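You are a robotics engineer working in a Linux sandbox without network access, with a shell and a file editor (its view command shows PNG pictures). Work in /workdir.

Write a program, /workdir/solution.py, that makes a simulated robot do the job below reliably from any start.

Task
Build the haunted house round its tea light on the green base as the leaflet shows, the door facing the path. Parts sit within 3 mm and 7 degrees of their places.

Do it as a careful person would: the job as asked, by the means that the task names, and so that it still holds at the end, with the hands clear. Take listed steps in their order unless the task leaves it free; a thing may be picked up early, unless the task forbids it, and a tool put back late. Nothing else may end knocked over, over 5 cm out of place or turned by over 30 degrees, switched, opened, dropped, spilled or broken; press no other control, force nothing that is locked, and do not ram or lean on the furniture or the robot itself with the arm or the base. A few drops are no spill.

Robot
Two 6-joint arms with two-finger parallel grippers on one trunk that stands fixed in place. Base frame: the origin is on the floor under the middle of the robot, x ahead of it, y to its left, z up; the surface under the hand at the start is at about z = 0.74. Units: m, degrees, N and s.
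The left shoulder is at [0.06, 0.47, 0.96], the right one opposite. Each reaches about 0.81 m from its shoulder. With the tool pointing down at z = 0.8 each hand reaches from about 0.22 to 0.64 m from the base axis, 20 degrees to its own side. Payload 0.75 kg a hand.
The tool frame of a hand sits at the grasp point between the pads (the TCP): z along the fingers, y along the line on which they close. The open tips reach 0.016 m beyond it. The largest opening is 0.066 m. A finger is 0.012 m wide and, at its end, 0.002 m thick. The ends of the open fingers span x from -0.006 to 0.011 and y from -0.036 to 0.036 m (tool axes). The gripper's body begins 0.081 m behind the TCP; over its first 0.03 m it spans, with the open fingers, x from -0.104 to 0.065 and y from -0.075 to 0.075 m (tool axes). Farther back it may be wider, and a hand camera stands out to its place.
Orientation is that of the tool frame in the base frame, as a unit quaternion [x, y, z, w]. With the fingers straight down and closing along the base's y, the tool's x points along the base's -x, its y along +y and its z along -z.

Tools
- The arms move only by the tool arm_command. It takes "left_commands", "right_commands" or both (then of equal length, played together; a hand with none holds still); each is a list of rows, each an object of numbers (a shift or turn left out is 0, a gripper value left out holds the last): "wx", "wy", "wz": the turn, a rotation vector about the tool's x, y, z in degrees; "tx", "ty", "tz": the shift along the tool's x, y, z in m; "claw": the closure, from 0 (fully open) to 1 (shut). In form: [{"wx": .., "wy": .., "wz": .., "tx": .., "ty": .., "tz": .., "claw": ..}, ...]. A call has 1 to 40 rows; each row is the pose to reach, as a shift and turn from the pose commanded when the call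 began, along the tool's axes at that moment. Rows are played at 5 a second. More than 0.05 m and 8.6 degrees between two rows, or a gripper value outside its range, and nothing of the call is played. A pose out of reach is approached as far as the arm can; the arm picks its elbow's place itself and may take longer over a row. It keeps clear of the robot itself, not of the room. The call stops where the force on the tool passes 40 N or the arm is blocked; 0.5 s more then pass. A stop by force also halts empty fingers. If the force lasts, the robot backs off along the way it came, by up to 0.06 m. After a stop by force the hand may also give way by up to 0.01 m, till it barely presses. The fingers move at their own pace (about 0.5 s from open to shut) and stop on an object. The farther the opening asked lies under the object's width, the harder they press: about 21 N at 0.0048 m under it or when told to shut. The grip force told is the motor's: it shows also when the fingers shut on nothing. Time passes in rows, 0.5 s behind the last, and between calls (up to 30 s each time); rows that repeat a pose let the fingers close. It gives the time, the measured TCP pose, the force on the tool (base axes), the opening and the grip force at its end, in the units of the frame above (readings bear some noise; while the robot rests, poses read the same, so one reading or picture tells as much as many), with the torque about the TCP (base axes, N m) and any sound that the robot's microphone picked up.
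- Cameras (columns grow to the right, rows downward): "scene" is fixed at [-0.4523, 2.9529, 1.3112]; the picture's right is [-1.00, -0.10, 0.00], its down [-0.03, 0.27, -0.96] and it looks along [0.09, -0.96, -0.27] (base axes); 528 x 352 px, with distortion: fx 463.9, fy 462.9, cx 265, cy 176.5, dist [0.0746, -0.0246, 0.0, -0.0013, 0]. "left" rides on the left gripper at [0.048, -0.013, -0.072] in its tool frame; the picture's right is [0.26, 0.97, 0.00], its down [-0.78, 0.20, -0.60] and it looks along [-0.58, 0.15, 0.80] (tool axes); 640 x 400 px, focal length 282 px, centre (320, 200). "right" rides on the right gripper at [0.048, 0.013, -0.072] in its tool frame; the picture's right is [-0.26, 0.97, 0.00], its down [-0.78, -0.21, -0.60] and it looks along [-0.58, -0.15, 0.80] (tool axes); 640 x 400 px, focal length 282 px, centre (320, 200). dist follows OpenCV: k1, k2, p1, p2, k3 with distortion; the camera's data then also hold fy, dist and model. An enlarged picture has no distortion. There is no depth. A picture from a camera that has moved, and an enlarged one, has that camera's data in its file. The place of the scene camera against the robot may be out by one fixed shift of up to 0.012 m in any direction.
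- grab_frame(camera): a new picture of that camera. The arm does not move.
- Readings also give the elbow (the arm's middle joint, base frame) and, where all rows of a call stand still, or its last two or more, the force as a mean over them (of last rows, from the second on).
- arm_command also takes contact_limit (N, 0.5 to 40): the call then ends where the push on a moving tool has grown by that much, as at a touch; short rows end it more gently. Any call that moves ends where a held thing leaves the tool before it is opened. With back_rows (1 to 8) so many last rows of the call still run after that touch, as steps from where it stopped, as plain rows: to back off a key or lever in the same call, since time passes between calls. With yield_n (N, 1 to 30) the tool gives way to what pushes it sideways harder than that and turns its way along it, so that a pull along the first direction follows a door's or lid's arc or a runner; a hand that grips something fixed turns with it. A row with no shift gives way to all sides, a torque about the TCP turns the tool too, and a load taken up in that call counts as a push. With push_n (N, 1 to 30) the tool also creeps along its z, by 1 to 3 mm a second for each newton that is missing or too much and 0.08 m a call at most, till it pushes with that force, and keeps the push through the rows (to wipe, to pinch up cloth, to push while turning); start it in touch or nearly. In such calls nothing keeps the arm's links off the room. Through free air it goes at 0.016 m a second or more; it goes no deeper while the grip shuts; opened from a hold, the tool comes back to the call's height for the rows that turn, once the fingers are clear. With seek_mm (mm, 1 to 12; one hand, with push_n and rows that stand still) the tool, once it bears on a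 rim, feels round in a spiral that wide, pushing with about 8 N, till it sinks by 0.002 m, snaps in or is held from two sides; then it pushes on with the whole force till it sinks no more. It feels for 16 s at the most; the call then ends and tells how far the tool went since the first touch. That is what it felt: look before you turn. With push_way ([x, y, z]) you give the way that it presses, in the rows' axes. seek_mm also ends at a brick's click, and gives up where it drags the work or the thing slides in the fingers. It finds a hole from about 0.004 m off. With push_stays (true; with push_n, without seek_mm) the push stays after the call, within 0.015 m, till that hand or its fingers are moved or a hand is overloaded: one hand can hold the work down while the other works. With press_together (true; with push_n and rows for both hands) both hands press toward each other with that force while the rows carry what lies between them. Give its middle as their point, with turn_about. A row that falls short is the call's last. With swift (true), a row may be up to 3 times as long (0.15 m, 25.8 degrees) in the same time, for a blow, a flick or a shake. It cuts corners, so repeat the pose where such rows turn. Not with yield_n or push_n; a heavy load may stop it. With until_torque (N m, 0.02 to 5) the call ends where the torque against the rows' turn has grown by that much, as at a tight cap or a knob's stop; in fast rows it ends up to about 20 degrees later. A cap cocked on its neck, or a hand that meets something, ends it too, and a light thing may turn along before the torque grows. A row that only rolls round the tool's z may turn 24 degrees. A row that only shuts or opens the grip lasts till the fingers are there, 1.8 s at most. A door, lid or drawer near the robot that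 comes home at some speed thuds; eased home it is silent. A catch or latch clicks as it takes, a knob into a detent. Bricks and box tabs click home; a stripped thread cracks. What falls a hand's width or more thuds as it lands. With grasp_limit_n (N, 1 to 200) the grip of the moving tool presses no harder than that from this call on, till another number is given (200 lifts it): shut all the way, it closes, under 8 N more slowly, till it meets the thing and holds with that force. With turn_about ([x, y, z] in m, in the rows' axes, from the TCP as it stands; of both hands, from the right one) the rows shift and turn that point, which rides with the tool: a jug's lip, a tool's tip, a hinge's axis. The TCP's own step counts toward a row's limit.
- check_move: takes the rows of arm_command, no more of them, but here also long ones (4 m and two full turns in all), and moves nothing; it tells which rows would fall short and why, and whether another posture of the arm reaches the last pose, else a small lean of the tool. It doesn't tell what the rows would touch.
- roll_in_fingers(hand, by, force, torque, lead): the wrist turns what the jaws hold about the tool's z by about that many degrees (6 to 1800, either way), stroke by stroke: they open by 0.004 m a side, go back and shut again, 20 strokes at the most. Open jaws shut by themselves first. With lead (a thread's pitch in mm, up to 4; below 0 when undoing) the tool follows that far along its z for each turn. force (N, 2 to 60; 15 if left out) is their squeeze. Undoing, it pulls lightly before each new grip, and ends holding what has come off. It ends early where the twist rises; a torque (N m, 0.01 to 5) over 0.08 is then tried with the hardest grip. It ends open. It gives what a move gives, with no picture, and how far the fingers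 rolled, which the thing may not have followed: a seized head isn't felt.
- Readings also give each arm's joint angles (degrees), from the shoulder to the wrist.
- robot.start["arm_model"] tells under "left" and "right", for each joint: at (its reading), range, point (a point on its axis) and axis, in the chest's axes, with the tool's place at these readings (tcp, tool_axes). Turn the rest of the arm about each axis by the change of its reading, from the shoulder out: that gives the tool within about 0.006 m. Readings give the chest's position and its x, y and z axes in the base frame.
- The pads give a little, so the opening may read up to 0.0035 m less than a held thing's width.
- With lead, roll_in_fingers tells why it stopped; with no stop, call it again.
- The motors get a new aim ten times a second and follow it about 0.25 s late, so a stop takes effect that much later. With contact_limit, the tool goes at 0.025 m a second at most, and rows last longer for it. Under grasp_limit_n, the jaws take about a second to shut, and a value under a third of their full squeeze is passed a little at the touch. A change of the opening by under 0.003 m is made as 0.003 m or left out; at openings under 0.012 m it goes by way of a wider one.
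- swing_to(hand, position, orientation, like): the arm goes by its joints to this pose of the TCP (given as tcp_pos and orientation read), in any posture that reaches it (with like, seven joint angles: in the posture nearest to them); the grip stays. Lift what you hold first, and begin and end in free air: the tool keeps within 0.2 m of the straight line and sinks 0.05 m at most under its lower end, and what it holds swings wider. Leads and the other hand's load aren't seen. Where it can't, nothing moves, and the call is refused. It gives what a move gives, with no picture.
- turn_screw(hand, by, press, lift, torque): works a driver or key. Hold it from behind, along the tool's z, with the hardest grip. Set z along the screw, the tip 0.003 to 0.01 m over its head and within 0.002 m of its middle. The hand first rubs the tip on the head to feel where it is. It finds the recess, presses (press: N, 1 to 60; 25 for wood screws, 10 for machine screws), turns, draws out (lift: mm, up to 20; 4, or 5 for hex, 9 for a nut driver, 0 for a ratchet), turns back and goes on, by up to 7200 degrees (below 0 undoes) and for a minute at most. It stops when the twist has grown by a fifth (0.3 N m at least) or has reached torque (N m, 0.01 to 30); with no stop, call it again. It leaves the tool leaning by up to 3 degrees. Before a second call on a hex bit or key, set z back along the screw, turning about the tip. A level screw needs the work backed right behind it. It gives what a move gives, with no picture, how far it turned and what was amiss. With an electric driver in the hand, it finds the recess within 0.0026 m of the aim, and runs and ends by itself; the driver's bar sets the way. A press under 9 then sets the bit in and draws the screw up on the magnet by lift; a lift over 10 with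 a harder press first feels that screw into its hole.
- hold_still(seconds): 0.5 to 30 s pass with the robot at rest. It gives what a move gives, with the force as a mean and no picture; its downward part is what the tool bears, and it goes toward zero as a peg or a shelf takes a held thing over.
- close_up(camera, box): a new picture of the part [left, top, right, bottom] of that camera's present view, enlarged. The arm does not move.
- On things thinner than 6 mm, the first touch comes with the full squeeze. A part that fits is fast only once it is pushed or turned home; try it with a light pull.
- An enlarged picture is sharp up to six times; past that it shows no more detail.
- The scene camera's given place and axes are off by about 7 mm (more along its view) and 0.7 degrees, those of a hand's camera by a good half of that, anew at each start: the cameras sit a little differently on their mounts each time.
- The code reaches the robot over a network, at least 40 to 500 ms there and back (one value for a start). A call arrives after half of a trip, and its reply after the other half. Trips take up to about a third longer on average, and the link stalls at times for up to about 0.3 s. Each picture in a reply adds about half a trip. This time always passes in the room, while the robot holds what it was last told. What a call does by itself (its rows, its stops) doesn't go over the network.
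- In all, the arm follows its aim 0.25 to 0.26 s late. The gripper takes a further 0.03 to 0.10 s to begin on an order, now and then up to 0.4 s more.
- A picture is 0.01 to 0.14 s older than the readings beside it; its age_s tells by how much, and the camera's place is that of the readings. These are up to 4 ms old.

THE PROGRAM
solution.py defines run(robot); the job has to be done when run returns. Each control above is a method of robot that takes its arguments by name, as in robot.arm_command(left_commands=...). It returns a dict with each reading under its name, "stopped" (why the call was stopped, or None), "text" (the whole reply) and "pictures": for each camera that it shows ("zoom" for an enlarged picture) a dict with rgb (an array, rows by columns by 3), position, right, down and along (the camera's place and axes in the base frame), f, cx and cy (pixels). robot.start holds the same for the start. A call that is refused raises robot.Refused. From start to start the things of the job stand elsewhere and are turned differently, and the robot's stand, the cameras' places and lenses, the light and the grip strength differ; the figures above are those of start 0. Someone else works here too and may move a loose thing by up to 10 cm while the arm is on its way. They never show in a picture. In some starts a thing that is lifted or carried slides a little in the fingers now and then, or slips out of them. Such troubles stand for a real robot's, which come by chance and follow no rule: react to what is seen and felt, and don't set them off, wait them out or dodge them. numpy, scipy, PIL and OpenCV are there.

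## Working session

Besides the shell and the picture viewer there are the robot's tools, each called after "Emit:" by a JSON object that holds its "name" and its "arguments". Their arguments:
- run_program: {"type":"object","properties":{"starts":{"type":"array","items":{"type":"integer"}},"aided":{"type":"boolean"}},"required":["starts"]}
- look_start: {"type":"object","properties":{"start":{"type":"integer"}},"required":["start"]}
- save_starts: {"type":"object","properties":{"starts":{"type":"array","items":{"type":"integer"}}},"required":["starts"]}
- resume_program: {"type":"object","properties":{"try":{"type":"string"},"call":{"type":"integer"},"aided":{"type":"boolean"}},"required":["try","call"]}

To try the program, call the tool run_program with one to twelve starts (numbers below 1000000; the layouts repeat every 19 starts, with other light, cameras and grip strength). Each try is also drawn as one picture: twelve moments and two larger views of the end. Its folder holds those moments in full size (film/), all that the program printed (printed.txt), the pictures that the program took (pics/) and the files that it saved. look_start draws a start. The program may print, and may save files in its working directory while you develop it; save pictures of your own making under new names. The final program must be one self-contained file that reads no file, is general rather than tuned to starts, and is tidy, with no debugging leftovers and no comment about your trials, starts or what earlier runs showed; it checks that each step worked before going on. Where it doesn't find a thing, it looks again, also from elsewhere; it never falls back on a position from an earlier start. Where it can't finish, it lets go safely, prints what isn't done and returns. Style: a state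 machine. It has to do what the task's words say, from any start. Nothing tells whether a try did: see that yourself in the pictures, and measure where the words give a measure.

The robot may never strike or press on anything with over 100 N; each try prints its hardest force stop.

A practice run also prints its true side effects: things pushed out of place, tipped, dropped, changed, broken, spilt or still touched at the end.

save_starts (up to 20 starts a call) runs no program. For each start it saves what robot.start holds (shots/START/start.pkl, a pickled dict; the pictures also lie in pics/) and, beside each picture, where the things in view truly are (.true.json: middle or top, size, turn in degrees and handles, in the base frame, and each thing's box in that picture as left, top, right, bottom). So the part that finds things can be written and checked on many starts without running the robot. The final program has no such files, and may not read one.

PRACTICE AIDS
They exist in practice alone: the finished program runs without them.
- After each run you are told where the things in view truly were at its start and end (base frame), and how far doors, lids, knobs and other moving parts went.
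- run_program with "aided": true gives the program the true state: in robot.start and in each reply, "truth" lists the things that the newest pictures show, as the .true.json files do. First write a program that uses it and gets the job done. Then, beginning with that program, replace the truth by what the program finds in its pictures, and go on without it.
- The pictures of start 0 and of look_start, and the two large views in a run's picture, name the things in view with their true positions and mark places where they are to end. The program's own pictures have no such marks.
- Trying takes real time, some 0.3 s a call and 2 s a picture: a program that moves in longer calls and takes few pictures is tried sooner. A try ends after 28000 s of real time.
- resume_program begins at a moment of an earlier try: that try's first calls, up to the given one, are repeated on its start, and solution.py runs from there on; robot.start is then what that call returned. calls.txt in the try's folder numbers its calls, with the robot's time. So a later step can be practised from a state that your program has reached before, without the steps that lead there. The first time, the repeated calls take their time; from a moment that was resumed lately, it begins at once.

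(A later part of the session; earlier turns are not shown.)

```bash
cd /workdir; ls; ls src; wc -l src/*.py; cat src/build.sh; cat src/z_record.py; cat tools/resume.sh; cat src/y_restore.py; cat tools/sn.py
```

```text
__pycache__
dev
pics
runs
shots
solution.py
src
src_024
src_025
src_026
src_027
src_028
src_029
src_032
src_033
start0
tools
a_geo.py
b_shape.py
build.sh
c_body.py
d_kit.py
e_vis.py
exp.sh
f_arm.py
g_room.py
h_plan.py
i_scout.py
j_build.py
x_noise.py
x_survey.py
y_restore.py
z_record.py
   131 src/a_geo.py
   146 src/b_shape.py
   150 src/c_body.py
   228 src/d_kit.py
   370 src/e_vis.py
   274 src/f_arm.py
   190 src/g_room.py
   531 src/h_plan.py
   276 src/i_scout.py
   348 src/j_build.py
    27 src/x_noise.py
    37 src/x_survey.py
    14 src/y_restore.py
   105 src/z_record.py
  2827 total
#!/bin/bash
# build.sh [dev]  -> ../solution.py
cd /workdir/src; (cat a_geo.py; for f in b_shape.py c_body.py d_kit.py e_vis.py f_arm.py g_room.py h_plan.py i_scout.py j_build.py ${1:+z_record.py}; do echo; echo; sed '0,/^#---/d' $f; done) > ../solution.py
#---
import pickle as _pickle, traceback as _tb, time as _time
_run = run
_T = []
class _Recorder:
    def __init__(self, robot):
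        self.robot, self.Refused, self.start = robot, robot.Refused, robot.start
        self.log = [('start', {}, self.strip(robot.start))]
    def strip(self, r):
        r = dict(r); r['pictures'] = {k: {a: b for a, b in p.items() if a != 'rgb'} for k, p in (r.get('pictures') or {}).items()}
        return r
    def __getattr__(self, name):
        def call(**kw):
            try: r = getattr(self.robot, name)(**kw)
            except self.Refused as e:
                self.log.append((name, kw, str(e))); _note('REFUSED ' + str(e)[:200]); raise
            self.log.append((name, kw, self.strip(r)))
            if r.get('stopped'): _note('STOPPED ' + str(r['stopped'])[:200])
            return r
        return call
def _note(text):
    _T.append(f'{len(_REC.log) - 1:4d} {text}')
def _v(a, k=1000, n=1): return '[' + ' '.join(f'{x * k:.{n}f}' for x in a) + ']'
def _wrap(cls, name, after=None, before=None):
    plain = getattr(cls, name)
    def wrapped(self, *a, **k):
        memo = before(self, *a, **k) if before else None
        out = plain(self, *a, **k)
        if after: after(self, out, memo, *a, **k)
        return out
    setattr(cls, name, wrapped)
def _state(name):
    def before(self):
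        m = self.move
        t = next((r['time_s'] for _, _, r in _REC.log[::-1] if isinstance(r, dict) and 'time_s' in r), 0)
        _note(f'== {name} t={t:.0f} cpu={_time.process_time():.0f}' + (f' {m.thing.kind.name} {m.arm.side} cost {m.cost:.2f} tilt {lean_of((m.seat.pose @ m.grip if m.seat else m.pick) @ frame(DOWN)) / DEG:.0f} w {m.width * 1000:.0f}+{(m.opening - m.width) * 1000:.0f} at {_v(m.thing.pose[:3, 3])} {yaw_of(m.thing.pose) / DEG:.0f} to {_v(m.seat.pose[:3, 3]) if m.seat else "hand"}' if name in ('approach', 'offer') else '') + (f' width {m.arm.width * 1000:.1f}' if name in ('carry', 'drag', 'aim') else ''))
    _wrap(Builder, name, before=before)
for _n in 'survey find_base calibrate search choose approach grasp drag carry offer take_over aim insert release check inspect recover give_up let_go park report'.split(): _state(_n)
def _f(fit): 
    d = untwist(inv(fit.expected) @ fit.pose)
    return f's{fit.share:.2f} n{fit.count} d{_v(d[:3])}{_v(d[3:], 1 / DEG)}'
_FIT = Scout.fit
_wrap(Builder, 'setback', before=lambda s, r, st: _note(f'SETBACK {r}'))
_wrap(Scout, 'fit', lambda s, out, m, things, *a: [_note(f'   fit {t.kind.name}: {_f(f)}') for t, f in zip(things, out)])
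_wrap(Scout, 'refit', lambda s, out, m, t, p: _note(f'   refit {t.kind.name} {out} {_v(t.pose[:3, 3])} {yaw_of(t.pose) / DEG:.1f} lean {lean_of(t.pose) / DEG:.1f}'))
_wrap(Scout, 'study', lambda s, out, m, c, p: _note(f'   study {p.side} {out}'))
_wrap(Scout, 'slid', lambda s, out, m, *a: _note(f'   slid {_f(out)}'))
_wrap(Scout, 'gauge', lambda s, out, m, parts, p: _note('   gauge ' + ' '.join(f'{int(a)}{int(c)}' for a, b, c in out)))
_wrap(Scout, 'candidates', lambda s, out, m, t, p: _note(f'   cand {t.kind.name} ' + ' | '.join(f'{_v(f.pose[:3, 3], n=0)} l{lean_of(f.pose) / DEG:.0f} s{f.share:.2f} w{f.worth:.1f} t{f.tint(s.room.whole(t)[1]):.2f}' for f in out[:3])))
_wrap(Scout, 'confirm', lambda s, out, m, t, p: _note(f'   confirm {t.kind.name} {not t.lost} ' + ('' if t.lost else f'{_v(t.pose[:3, 3])} {yaw_of(t.pose) / DEG:.0f} l{lean_of(t.pose) / DEG:.0f}')))
_wrap(Scout, 'match', lambda s, out, m, p, t, at, rests, w, *a: w == 0.03 and _note(f'      match l{lean_of(out.pose) / DEG:.0f} s{out.share:.2f} n{out.count} w{out.worth:.1f} t{out.tint(s.room.whole(t)[1]):.2f}'))
_STEPS = []
_wrap(Arm, 'slide', lambda s, out, m, tip, goal: _STEPS.append((apply(s.pose, tip), s.borne)))
_wrap(Arm, 'home_in', lambda s, out, m, tip, goal, w: _note(f'   homed {_v(apply(s.pose, tip) - goal, n=2)} in {len(_STEPS)}'), lambda *a: _STEPS.clear())
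_wrap(Arm, 'lower', lambda s, out, m, tip, goal, e: _note(f'   lower e{e * 1000:.0f} left {out * 1000:.1f} n{len(_STEPS)} ' + ' '.join(f'{_v(p - goal - e * UP)}{f:.1f}' for p, f in _STEPS)), lambda *a: _STEPS.clear())
_wrap(Arm, 'feel', lambda s, out, m: _note('   feel ' + ' '.join(l for l in _REC.log[-2][2]['text'].split('\n') if 'went' in l or 'stopped' in l)))
_wrap(Planner, 'way', lambda s, out, m, arm, g: not out and _note(f'   no way {arm.side} {_v(arm.q, 1 / DEG, 0)} {_v(g, 1 / DEG, 0)}'))
_wrap(Scout, 'try_seats', lambda s, out, m, t: _note(f'   try_seats {t.kind.name} {not t.lost}'))
_wrap(Planner, 'low_route', lambda s, out, m, *a: not out and _note('   no low route'))
_tumble = tumble
def tumble(pictures, shape, colours, near):
    fits = _tumble(pictures, shape, colours, near); f = max(fits, key=lambda f: f.worth)
    _note(f'      tumble {_v(f.pose[:3, 3])} l{lean_of(f.pose) / DEG:.0f} s{f.share:.2f} n{f.count} w{f.worth:.1f} t{f.tint(colours):.2f}'); return fits
def _truth(arm):
    b = _B[0]; m = b.move; thing, support = m.thing, m.seat.support
    if not _AIDED or not support or thing.kind in (LIGHT, STOREY, ROOF): return
    things = [thing, support]; points = np.vstack([each.points() for each in things])
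    pictures = [b.scout.look(arm), b.scout.look(b.room.other(arm), points, 0.012)]; r = _REC.log[-1][2]
    pad = adjoint(inv(thing.place) @ shift(PAD))
    fits = _FIT(b.scout, things, pictures, [pad @ spread((3, 1, 3), (2, 5, 2)) @ pad.T, level_spread(support.pose, 3, 2, 0.7, 0.4)], 2 * MM)
    seat = fits[1].pose @ m.seat.spot
    _note(f'   probe{_STAGE[0]} belief {_v((thing.pose - m.seat.pose)[:3, 3])} seen {_v((fits[0].pose - seat)[:3, 3])} part {_v((fits[0].pose - thing.pose)[:3, 3])} seat {_v((seat - m.seat.pose)[:3, 3])} rot {_v(untwist(inv(seat) @ fits[0].pose)[3:], 1 / DEG)} s{fits[0].share:.2f} {fits[1].share:.2f}')
    _TR.append(dict(call=len(_REC.log) - 1, truth=r.get('truth'), kind=thing.kind.name, pose=thing.pose, seat=m.seat.pose, base=b.room.base.pose, support=support.pose, seen=[f.pose for f in fits], spot=m.seat.spot, tool=arm.pose, side=arm.side, borne=arm.borne, stage=_STAGE[0], eye=pictures[1].eye))
_TR, _B, _STAGE, _AIDED = [], [], [0], False
_wrap(Builder, '__init__', lambda s, *a: _B.append(s))
def _st(k, arm): _STAGE[0] = k; _truth(arm)
_wrap(Arm, 'lower', lambda s, out, m, *a: _st(2, s), lambda s, *a: _st(1, s))
_DROPS = 2
def _inject(robot):
    rng = np.random.default_rng(int(abs(robot.start['left_tcp_pos'][0] * 1e4 + robot.start['pictures']['left']['rgb'].mean() * 1e3)))
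    kinds = [POST, WALL, DOOR, CHIMNEY, BAT, TREE, STONE, LIGHT, STOREY, ROOF]
    due = [kinds[k] for k in rng.permutation(len(kinds))[:_DROPS]]; play = Arm.play
    def dropping(self, aims, opening=None):
        if self.load and self.load.kind in due and len(aims) >= 9 and norm((aims[-1] - aims[0])[:2, 3]) > 0.06:
            due.remove(self.load.kind); k = int(rng.integers(1, min(len(aims), 37) - 2)); part = aims[:k + 3]
            values = (untwist(inv(self.aim) @ part) / np.r_[1, 1, 1, DEG, DEG, DEG]).round(7).tolist()
            rows = [dict(zip(('tx', 'ty', 'tz', 'wx', 'wy', 'wz'), v)) for v in values]
            for row in rows[k:]: row['claw'] = float(np.clip(1 - (self.opening + 0.008) / WIDEST, 0, 1))
            self.note(self.robot.arm_command(**{self.side + '_commands': rows})); self.aim = part[-1]
            at = self.chain.tool(self.plain.joints(part[k])) @ self.load.place
            _note(f'DROPPED {self.load.kind.name} row {k}/{len(aims)} at {_v(at[:3, 3])}'); print('test drop', self.load.kind.name, _v(at[:3, 3], n=0))
            opening = self.opening; self.note(self.robot.arm_command(**{self.side + '_commands': [{'claw': 1.0}]})); self.swing(self.q)
            raise Trouble('dropped')
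        return play(self, aims, opening)
    Arm.play = dropping
def run(robot):
    global _REC, _AIDED
    _AIDED = 'truth' in robot.start
    if _DROPS: _inject(robot)
    _REC = rec = _Recorder(robot)
    try: _run(rec)
    except Exception: print(_tb.format_exc()[-900:]); _note(_tb.format_exc())
    finally:
        if type(robot).__name__ != 'Replay':
            _pickle.dump(rec.log, open('log.pkl', 'wb')); _pickle.dump(_TR, open('truth.pkl', 'wb')); open('trace.txt', 'w').write('\n'.join(_T) + '\n')
#!/bin/bash
# resume.sh run start call -> solution.py that goes on from that snapshot (for resume_program)
cd /workdir/src; ./build.sh dev; cat y_restore.py >> ../solution.py
python - <<F >> ../solution.py
import base64,zlib
print('import base64 as _b64, zlib as _zl')
print('_SNAP = _pickle.loads(_zl.decompress(_b64.b64decode(%r)))' % base64.b64encode(zlib.compress(open('/workdir/tools/data/snap_$1_$2_$3.pkl','rb').read())))
print('''_DROPS = 0
def _run(robot):
    b = _restore(Builder(robot), _SNAP); survey = b.survey
    def first():
        b.survey = survey
        return getattr(b, _SNAP['state'])
    b.survey = first; b.run()''')
F
#---
def _restore(b, s):
    r = b.room; seats = r.slots + sum(r.steps, []); arms = {a.side: a for a in r.arms}
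    b.calibration.adopt(*s['cal'][:3]); b.calibration.views = s['cal'][3]; r.bare, r.clutter = s['bare'], s['clutter']
    ref = lambda p: None if p is None else arms[p] if isinstance(p, str) else r.things[p]
    seat = lambda k, t: None if k is None else seats[k] if isinstance(k, int) else Seat(t.kind, None, k)
    for t, (lost, place, parent, k) in zip(r.things, s['things']):
        t.lost, t.place, t.parent, t.seat = lost, place, ref(parent), seat(k, t)
        if isinstance(parent, str): arms[parent].load = t
    for a, v in zip(r.arms, s['arms']): vars(a).update(v)
    vars(b).update(s['builder'])
    if s['move']:
        c, a, t, k, *rest = s['move']; b.move = Move(c, ref(a), ref(t), seat(k, ref(t)), *rest)
    return b
"""offline: the Builder of a snapshot, with the current source"""
from rp import *
import j_build as M
from j_build import *
exec(open('/workdir/src/y_restore.py').read())
def snap(run,n,call):
    class R: start=pickle.load(open('/workdir/shots/0/start.pkl','rb')); Refused=KeyError
    return _restore(Builder(R),pickle.load(open(f'/workdir/tools/data/snap_{run}_{n}_{call}.pkl','rb')))
```

```bash
cd /workdir; cat src/j_build.py
```

```text
from i_scout import *
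#---
# ---------------------------------------------------------------- the job

class Builder:
    """The state machine: each state does one step, checks it, and returns the next state."""

    PATIENCE = 16                               # setbacks, or moves, borne before the next part sits
    NUDGES = np.array([(0, 0), (0, 0), (0, 0), (1, 0), (-1, 0), (0, 1), (0, -1), (0, 0),
                       (1.4, 1.4), (-1.4, -1.4), (1.4, -1.4), (-1.4, 1.4)]) * 0.9 * MM

    def __init__(self, robot):
        self.refused, self.calibration = robot.Refused, Calibration()
        self.room = Room([Arm(robot, side, self.calibration) for side in SIDES])
        self.planner = Planner(self.room)
        self.scout = Scout(self.room, self.planner)
        self.pictures = []                      # wide ones, not yet searched
        self.chores, self.ready = [], False     # the moves that make the site ready, and whether it is
        self.misleading = []                    # the eye points from which a part was aimed in vain
        self.move, self.attempts, self.setbacks = Move(), 0, 0
        self.unsure = self.ending = False       # whether the house is to be looked over; whether the work ends

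    def run(self):
        state = self.survey
        while state:
            try:
                state = state()
            except (Trouble, self.refused) as trouble:
                if state in (self.approach, self.grasp, self.offer, self.take_over):
                    self.planner.shun(self.move)
                state = self.setback(trouble, self.recover)

    def setback(self, reason, state):
        print(f'Setback: {reason}')
        self.setbacks, self.unsure = self.setbacks + 1, True
        if self.setbacks > self.PATIENCE + 3:
            return self.let_go if self.room.holder() and self.setbacks <= self.PATIENCE + 6 else self.report
        return self.give_up if self.setbacks > self.PATIENCE and not self.ending else state

    # ---- getting to know the table

    def survey(self):
        """Takes wide pictures of the whole table."""
        self.calibration.forget()
        self.pictures = []
        for thing in self.room.things:
            thing.lost = thing.parent is None
        for arm in self.room.arms:
            arm.swing(aside(arm))
        for arm in self.room.arms:
            for posture in overviews(arm)[::-1]:
                arm.travel([posture])
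                self.pictures.append(self.scout.look(arm))
        return self.find_base

    def find_base(self):
        base = self.room.base
        for pictures in self.scout.sweep(self.pictures):
            fits = [self.scout.match(picture, base, at, BASE.rests, 0.06, (20, 4, 20, 4)) for picture in pictures
                    for at in picture.hints(BASE.shape, BASE.colours, self.room.cells)]
            fit = max(fits, key=lambda fit: fit.worth, default=None)
            if fit and fit.worth > 4:
                base.put(levelled(fit.pose))
                return self.calibrate
        return self.give_up

    def calibrate(self):
        """Finds the arms' errors from views of the base."""
        for picture in self.pictures:
            self.scout.study(self.calibration, picture)
        if not all(self.scout.calibrate(self.calibration, arm) for arm in self.room.arms):
            return self.setback('the views of the base disagree', self.survey)
        for picture in self.pictures:
            chain = self.calibration.chains[picture.side]
            picture.put(chain.tool(picture.q), chain.mount)
        return self.search

    def search(self):
        """Looks for all that is lost."""
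        room, scout, lost = self.room, self.scout, [thing for thing in self.room.things if thing.lost]
        known = [thing for thing in lost if thing.place is not None]
        rounds = scout.sweep(self.pictures, [thing.pose[:3, 3] for thing in known])
        self.pictures, self.chores, scout.refuted = [], [], []
        for thing in known:
            scout.try_seats(thing)
        while any(thing.lost for thing in lost):
            pictures = next(rounds, None)
            if pictures is None:
                return self.give_up
            for thing in lost:
                if thing.lost:
                    scout.seek(thing, pictures)
            room.chart(pictures)
        return self.choose

    # ---- moving a thing

    def choose(self):
        """Decides what to move next."""
        room, planner = self.room, self.planner
        if any(thing.lost for thing in room.things):
            return self.search
        if room.holder():
            return self.carry
        if self.unsure or not room.steps_left():
            return self.inspect
        fresh = not (self.ready or self.chores)
        if fresh:
            self.chores = planner.arrangement()
        self.move = self.chores[0] if self.chores else planner.next_move(room.steps_left()[0])
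        self.ready = bool(self.move) and not self.chores
        if not self.move and not fresh:
            return self.choose
        self.attempts += 1
        return self.approach if self.move and self.attempts <= self.PATIENCE else self.give_up

    def approach(self):
        """Brings the hand over the thing and looks whether that is still where it was."""
        move, planner = self.move, self.planner
        arm, root, before = move.arm, move.thing.root, move.pick
        planner.go(arm, planner.hover(move))
        planner.watch(move)
        if not self.scout.recheck(root, arm):
            return self.setback(f'the {root.kind.name} is not where it was', self.search)
        moved = untwist(inv(before) @ move.pick)
        if norm(moved[:3]) > 6 * MM or norm(moved[3:]) > 8 * DEG:
            self.chores = []
            return self.setback(f'the {root.kind.name} has moved', self.choose)
        return self.grasp

    def grasp(self):
        move = self.move
        arm, thing = move.arm, move.thing
        arm.grip(move.opening)
        depth = apply(thing.pose, thing.shape.corners)[:, 2].max() - apply(move.pick, fingertips(0.0))[:, 2].min()
        start = drawn(move.pick, np.clip(depth + 4 * MM, 16 * MM, 30 * MM))
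        self.planner.go(arm, arm.chain.joints(start))
        arm.home_in(PAD, apply(start, PAD), (move.opening - move.width) / 4)
        if self.pinch(move):
            return self.drag if thing is self.room.base else self.carry
        if arm.width < 1.5 * MM and self.setbacks > 1:
            thing.lose()
        arm.grip(move.opening)
        raise Trouble(f'the {thing.kind.name} was not gripped well')

    def pinch(self, move):
        """Closes the hand on the thing and tells whether it holds. The pads centre it and line it up."""
        arm, pad = move.arm, move.pick @ shift(PAD)
        arm.home_in(PAD, pad[:3, 3], min(MM, (move.opening - move.width) / 6))
        if norm(apply(arm.pose, PAD) - pad[:3, 3]) < 4 * MM:
            arm.grip(0)
            if max(move.width - 4 * MM, 1.5 * MM) < arm.width < move.width * np.abs(move.turn[0]).sum() + 2.5 * MM:
                slip = untwist(inv(arm.pose @ shift(PAD)) @ pad) * [1, 0, 1, 0, 1, 0]
                move.thing.put(arm.pose @ shift(PAD) @ twist(slip) @ inv(move.grip @ shift(PAD)), arm)
                arm.load, arm.doubt = move.thing, 0.0
        return bool(arm.load)

    def drag(self):
        """Slides the base over the table."""
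        move = self.move
        move.arm.travel(move.arm.chain.joints(move.way[1:] @ inv(move.thing.place)), 0.009)
        move.arm.relax()
        return self.release

    def carry(self):
        """Brings the held part over its seat, or else over one that this hold allows."""
        planner, arm = self.planner, self.room.holder()
        seats = [seat for seat in self.room.steps_left()[0] if seat.kind is arm.load.kind and not self.ending]
        meant = [self.move.seat] if self.move.seat and not self.ending else []
        move = planner.onward(arm, meant) or planner.onward(arm, seats)
        if not move and seats:
            self.move = planner.handing_over(arm, seats) or self.move
            if self.move.arm is not arm:
                return self.offer
        move = move or planner.onward(arm, planner.stops(arm.load))
        if not move:
            return self.setback(f'there is no place for the {arm.load.kind.name}', self.let_go)
        move.thing.place, move.turn, self.move = move.thing.place @ move.turn, np.eye(4), move
        planner.go(arm, arm.chain.joints(raised(move.seat.pose @ move.grip, move.seat.entry + 0.03)))
        planner.watch(move, self.misleading[-2:])
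        return self.aim

    def offer(self):
        """Holds the part out to the other hand, which comes up and looks at it."""
        move, giver = self.move, self.room.holder()
        self.planner.go(giver, move.offer)
        move.arm.grip(move.opening)
        self.planner.go(move.arm, move.arm.chain.joints(backed(move.pick)))
        if not all(self.scout.sight(giver, None)):
            raise Trouble(f'the {move.thing.kind.name} is not seen in the hand')
        apart = untwist(inv(backed(move.pick)) @ move.arm.pose)
        if norm(apart[:3]) > 0.015 or norm(apart[3:]) > 12 * DEG:
            return self.setback(f'the {move.thing.kind.name} has turned in the hand', self.carry)
        return self.take_over

    def take_over(self):
        """The other hand grips the part, and the first lets go and draws back."""
        move, giver = self.move, self.room.holder()
        try:
            move.arm.glide(move.pick)
            if not self.pinch(move):
                raise Trouble(f'the {move.thing.kind.name} was not taken over')
        finally:
            empty = giver if move.arm.load else move.arm
            empty.load = None
            empty.grip(min(giver.opening + self.planner.LOOSE, WIDEST) if empty is giver else move.opening)
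            empty.glide(backed(empty.pose))
        giver.grip(WIDEST)
        self.attempts += 1
        return self.carry if self.attempts <= self.PATIENCE else self.give_up

    def aim(self):
        """Measures the part against its seat."""
        move, used = self.move, []
        for _ in range(3):
            part_seen, seat_seen = self.scout.sight(move.arm, move.seat.support)
            if part_seen and seat_seen:
                return self.insert if self.planner.onward(move.arm, [move.seat]) else self.carry
            used.append(self.room.other(move.arm).view().eye)
            self.planner.watch(move, used)
        if seat_seen:
            self.planner.shun(move)
            return self.setback(f'the {move.thing.kind.name} is not seen in the hand', self.let_go)
        move.seat.support.root.lose()
        return self.setback(f'the {move.seat.support.kind.name} is not where it was', self.search)

    def insert(self):
        """Lowers the part into its seat and feels whether it goes all the way."""
        arm, thing, seat = self.move.arm, self.move.thing, self.move.seat
        tip, goal = thing.place[:3, 3], seat.pose[:3, 3] + np.r_[self.NUDGES[self.setbacks % len(self.NUDGES)], 0]
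        arm.travel(arm.chain.joints(raised(seat.pose @ inv(thing.place), seat.entry + np.array([24, 14]) * MM)), 0.008)
        left, most = arm.lower(tip, goal, seat.entry), np.clip(seat.entry - 4 * MM, 2 * MM, 7 * MM)
        slotted = seat.support and seat.support.kind in PLATES and seat.entry < 12 * MM
        felt = slotted and self.misleading and most <= left < seat.entry + 2 * MM
        if felt:
            arm.feel()
        if felt or 3 * MM < left < most:
            self.scout.sight(arm, seat.support)
            left = (thing.pose - seat.pose)[2, 3]
        if felt and left < most:
            arm.home_in(apply(thing.place, thing.shape.middle), apply(seat.pose, thing.shape.middle), MM)
        if left < most:
            return self.release
        self.planner.rise(arm, 0.02)
        self.misleading.append(self.room.other(arm).view().eye)
        return self.setback(f'the {thing.kind.name} did not go in', self.carry)

    def release(self):
        move = self.move
        arm, thing = move.arm, move.thing
        if thing is self.room.base:
            thing.put(levelled(thing.pose))
        else:
            thing.settle(move.seat)
        arm.load = None
        arm.grip(move.opening)
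        self.planner.withdraw(arm)
        arm.grip(WIDEST)
        if self.chores and thing is self.chores[0].thing:
            self.chores.pop(0)
            self.ready = not self.chores
        return self.give_up if self.ending else self.check

    def check(self):
        """Looks whether the thing has stayed where it was put."""
        scout, arm, thing = self.scout, self.move.arm, self.move.thing
        if not thing.parent:
            scout.recheck(thing, arm)
            return self.choose
        points = np.r_[thing.points(), thing.parent.points()]
        pictures = [scout.look(arm), scout.look(self.room.other(arm), points, 0.012)]
        if not scout.verify(thing, pictures):
            return self.setback(f'the {thing.kind.name} does not sit well', self.choose)
        if thing not in self.room.spare(thing.kind):
            self.setbacks, self.attempts, self.misleading, self.planner.shunned = 0, 0, [], []
            self.unsure |= thing.kind is DOOR
        return self.choose

    # ---- the end, and trouble

    def inspect(self):
        """Looks from two sides whether the parts that can be seen still sit in the house."""
        room, scout = self.room, self.scout
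        house, pictures = room.stack(room.base), []
        hidden = [BASE, LIGHT] + [POST, WALL, DOOR] * (not room.spare(STOREY))
        parts = [part for part in house if part.kind not in hidden]
        if parts:
            points = np.vstack([thing.points(8) for thing in house])
            for _ in range(2):
                pictures.append(scout.close_look(points, house, [picture.eye for picture in pictures]))
            found = scout.gauge(parts, pictures)
            if not any(seen for seen, _, _ in found) and not scout.refit(room.base, pictures[0]):
                room.base.lose()
                return self.setback('the base is not where it was', self.search)
            for part, (seen, _, sits) in zip(parts, found):
                if not (seen and sits) and not scout.verify(part, [scout.close_look(part.points(), [part])]):
                    laden = len(room.stack(part)) > 1
                    return self.setback(f'the {part.kind.name} has shifted', self.give_up if laden else self.choose)
        self.unsure = False
        return self.choose if room.steps_left() else self.park

    def recover(self):
        """Frees the arms after a move that went wrong."""
        for arm in self.room.arms:
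            if arm.load and (arm.load is self.room.base or not arm.holds()):
                arm.load.lose()
                arm.load, opening = None, arm.opening + self.planner.TIGHT
                arm.grip(min(opening, WIDEST))
            self.planner.rise(arm, 0.02)
            if not arm.load:
                arm.grip(WIDEST)
        self.chores = []
        if self.ending:
            return self.give_up
        return self.choose if self.calibration.views else self.survey

    def give_up(self):
        """Sets down what a hand still holds."""
        self.ending = True
        return self.carry if self.room.holder() else self.park

    def let_go(self):
        """Sets a part that can't be placed by sight down by feel, on open table if there is a way to it."""
        arm = self.room.holder()
        thing, arm.doubt = arm.load, arm.load.shape.radius
        with contextlib.suppress(Trouble):
            self.planner.go(arm, self.planner.over_clearing(arm))
        pad = apply(arm.pose, PAD)
        arm.lower(PAD, np.r_[pad[:2], TABLE + 9 * MM], pad[2] - TABLE - 0.025)
        thing.lose()
        arm.load = None
        arm.grip(WIDEST)
        self.planner.rise(arm, 0.02)
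        return self.park if self.ending else self.search

    def park(self):
        self.ending = True
        for arm in self.room.arms:
            self.planner.go(arm, aside(arm))
        return self.report

    def report(self):
        missing = [seat.kind.name for step in self.room.steps_left() for seat in step]
        print('Not done: ' + ', '.join(missing) + '.' if missing else 'The house is built.')


def run(robot):
    Builder(robot).run()
```

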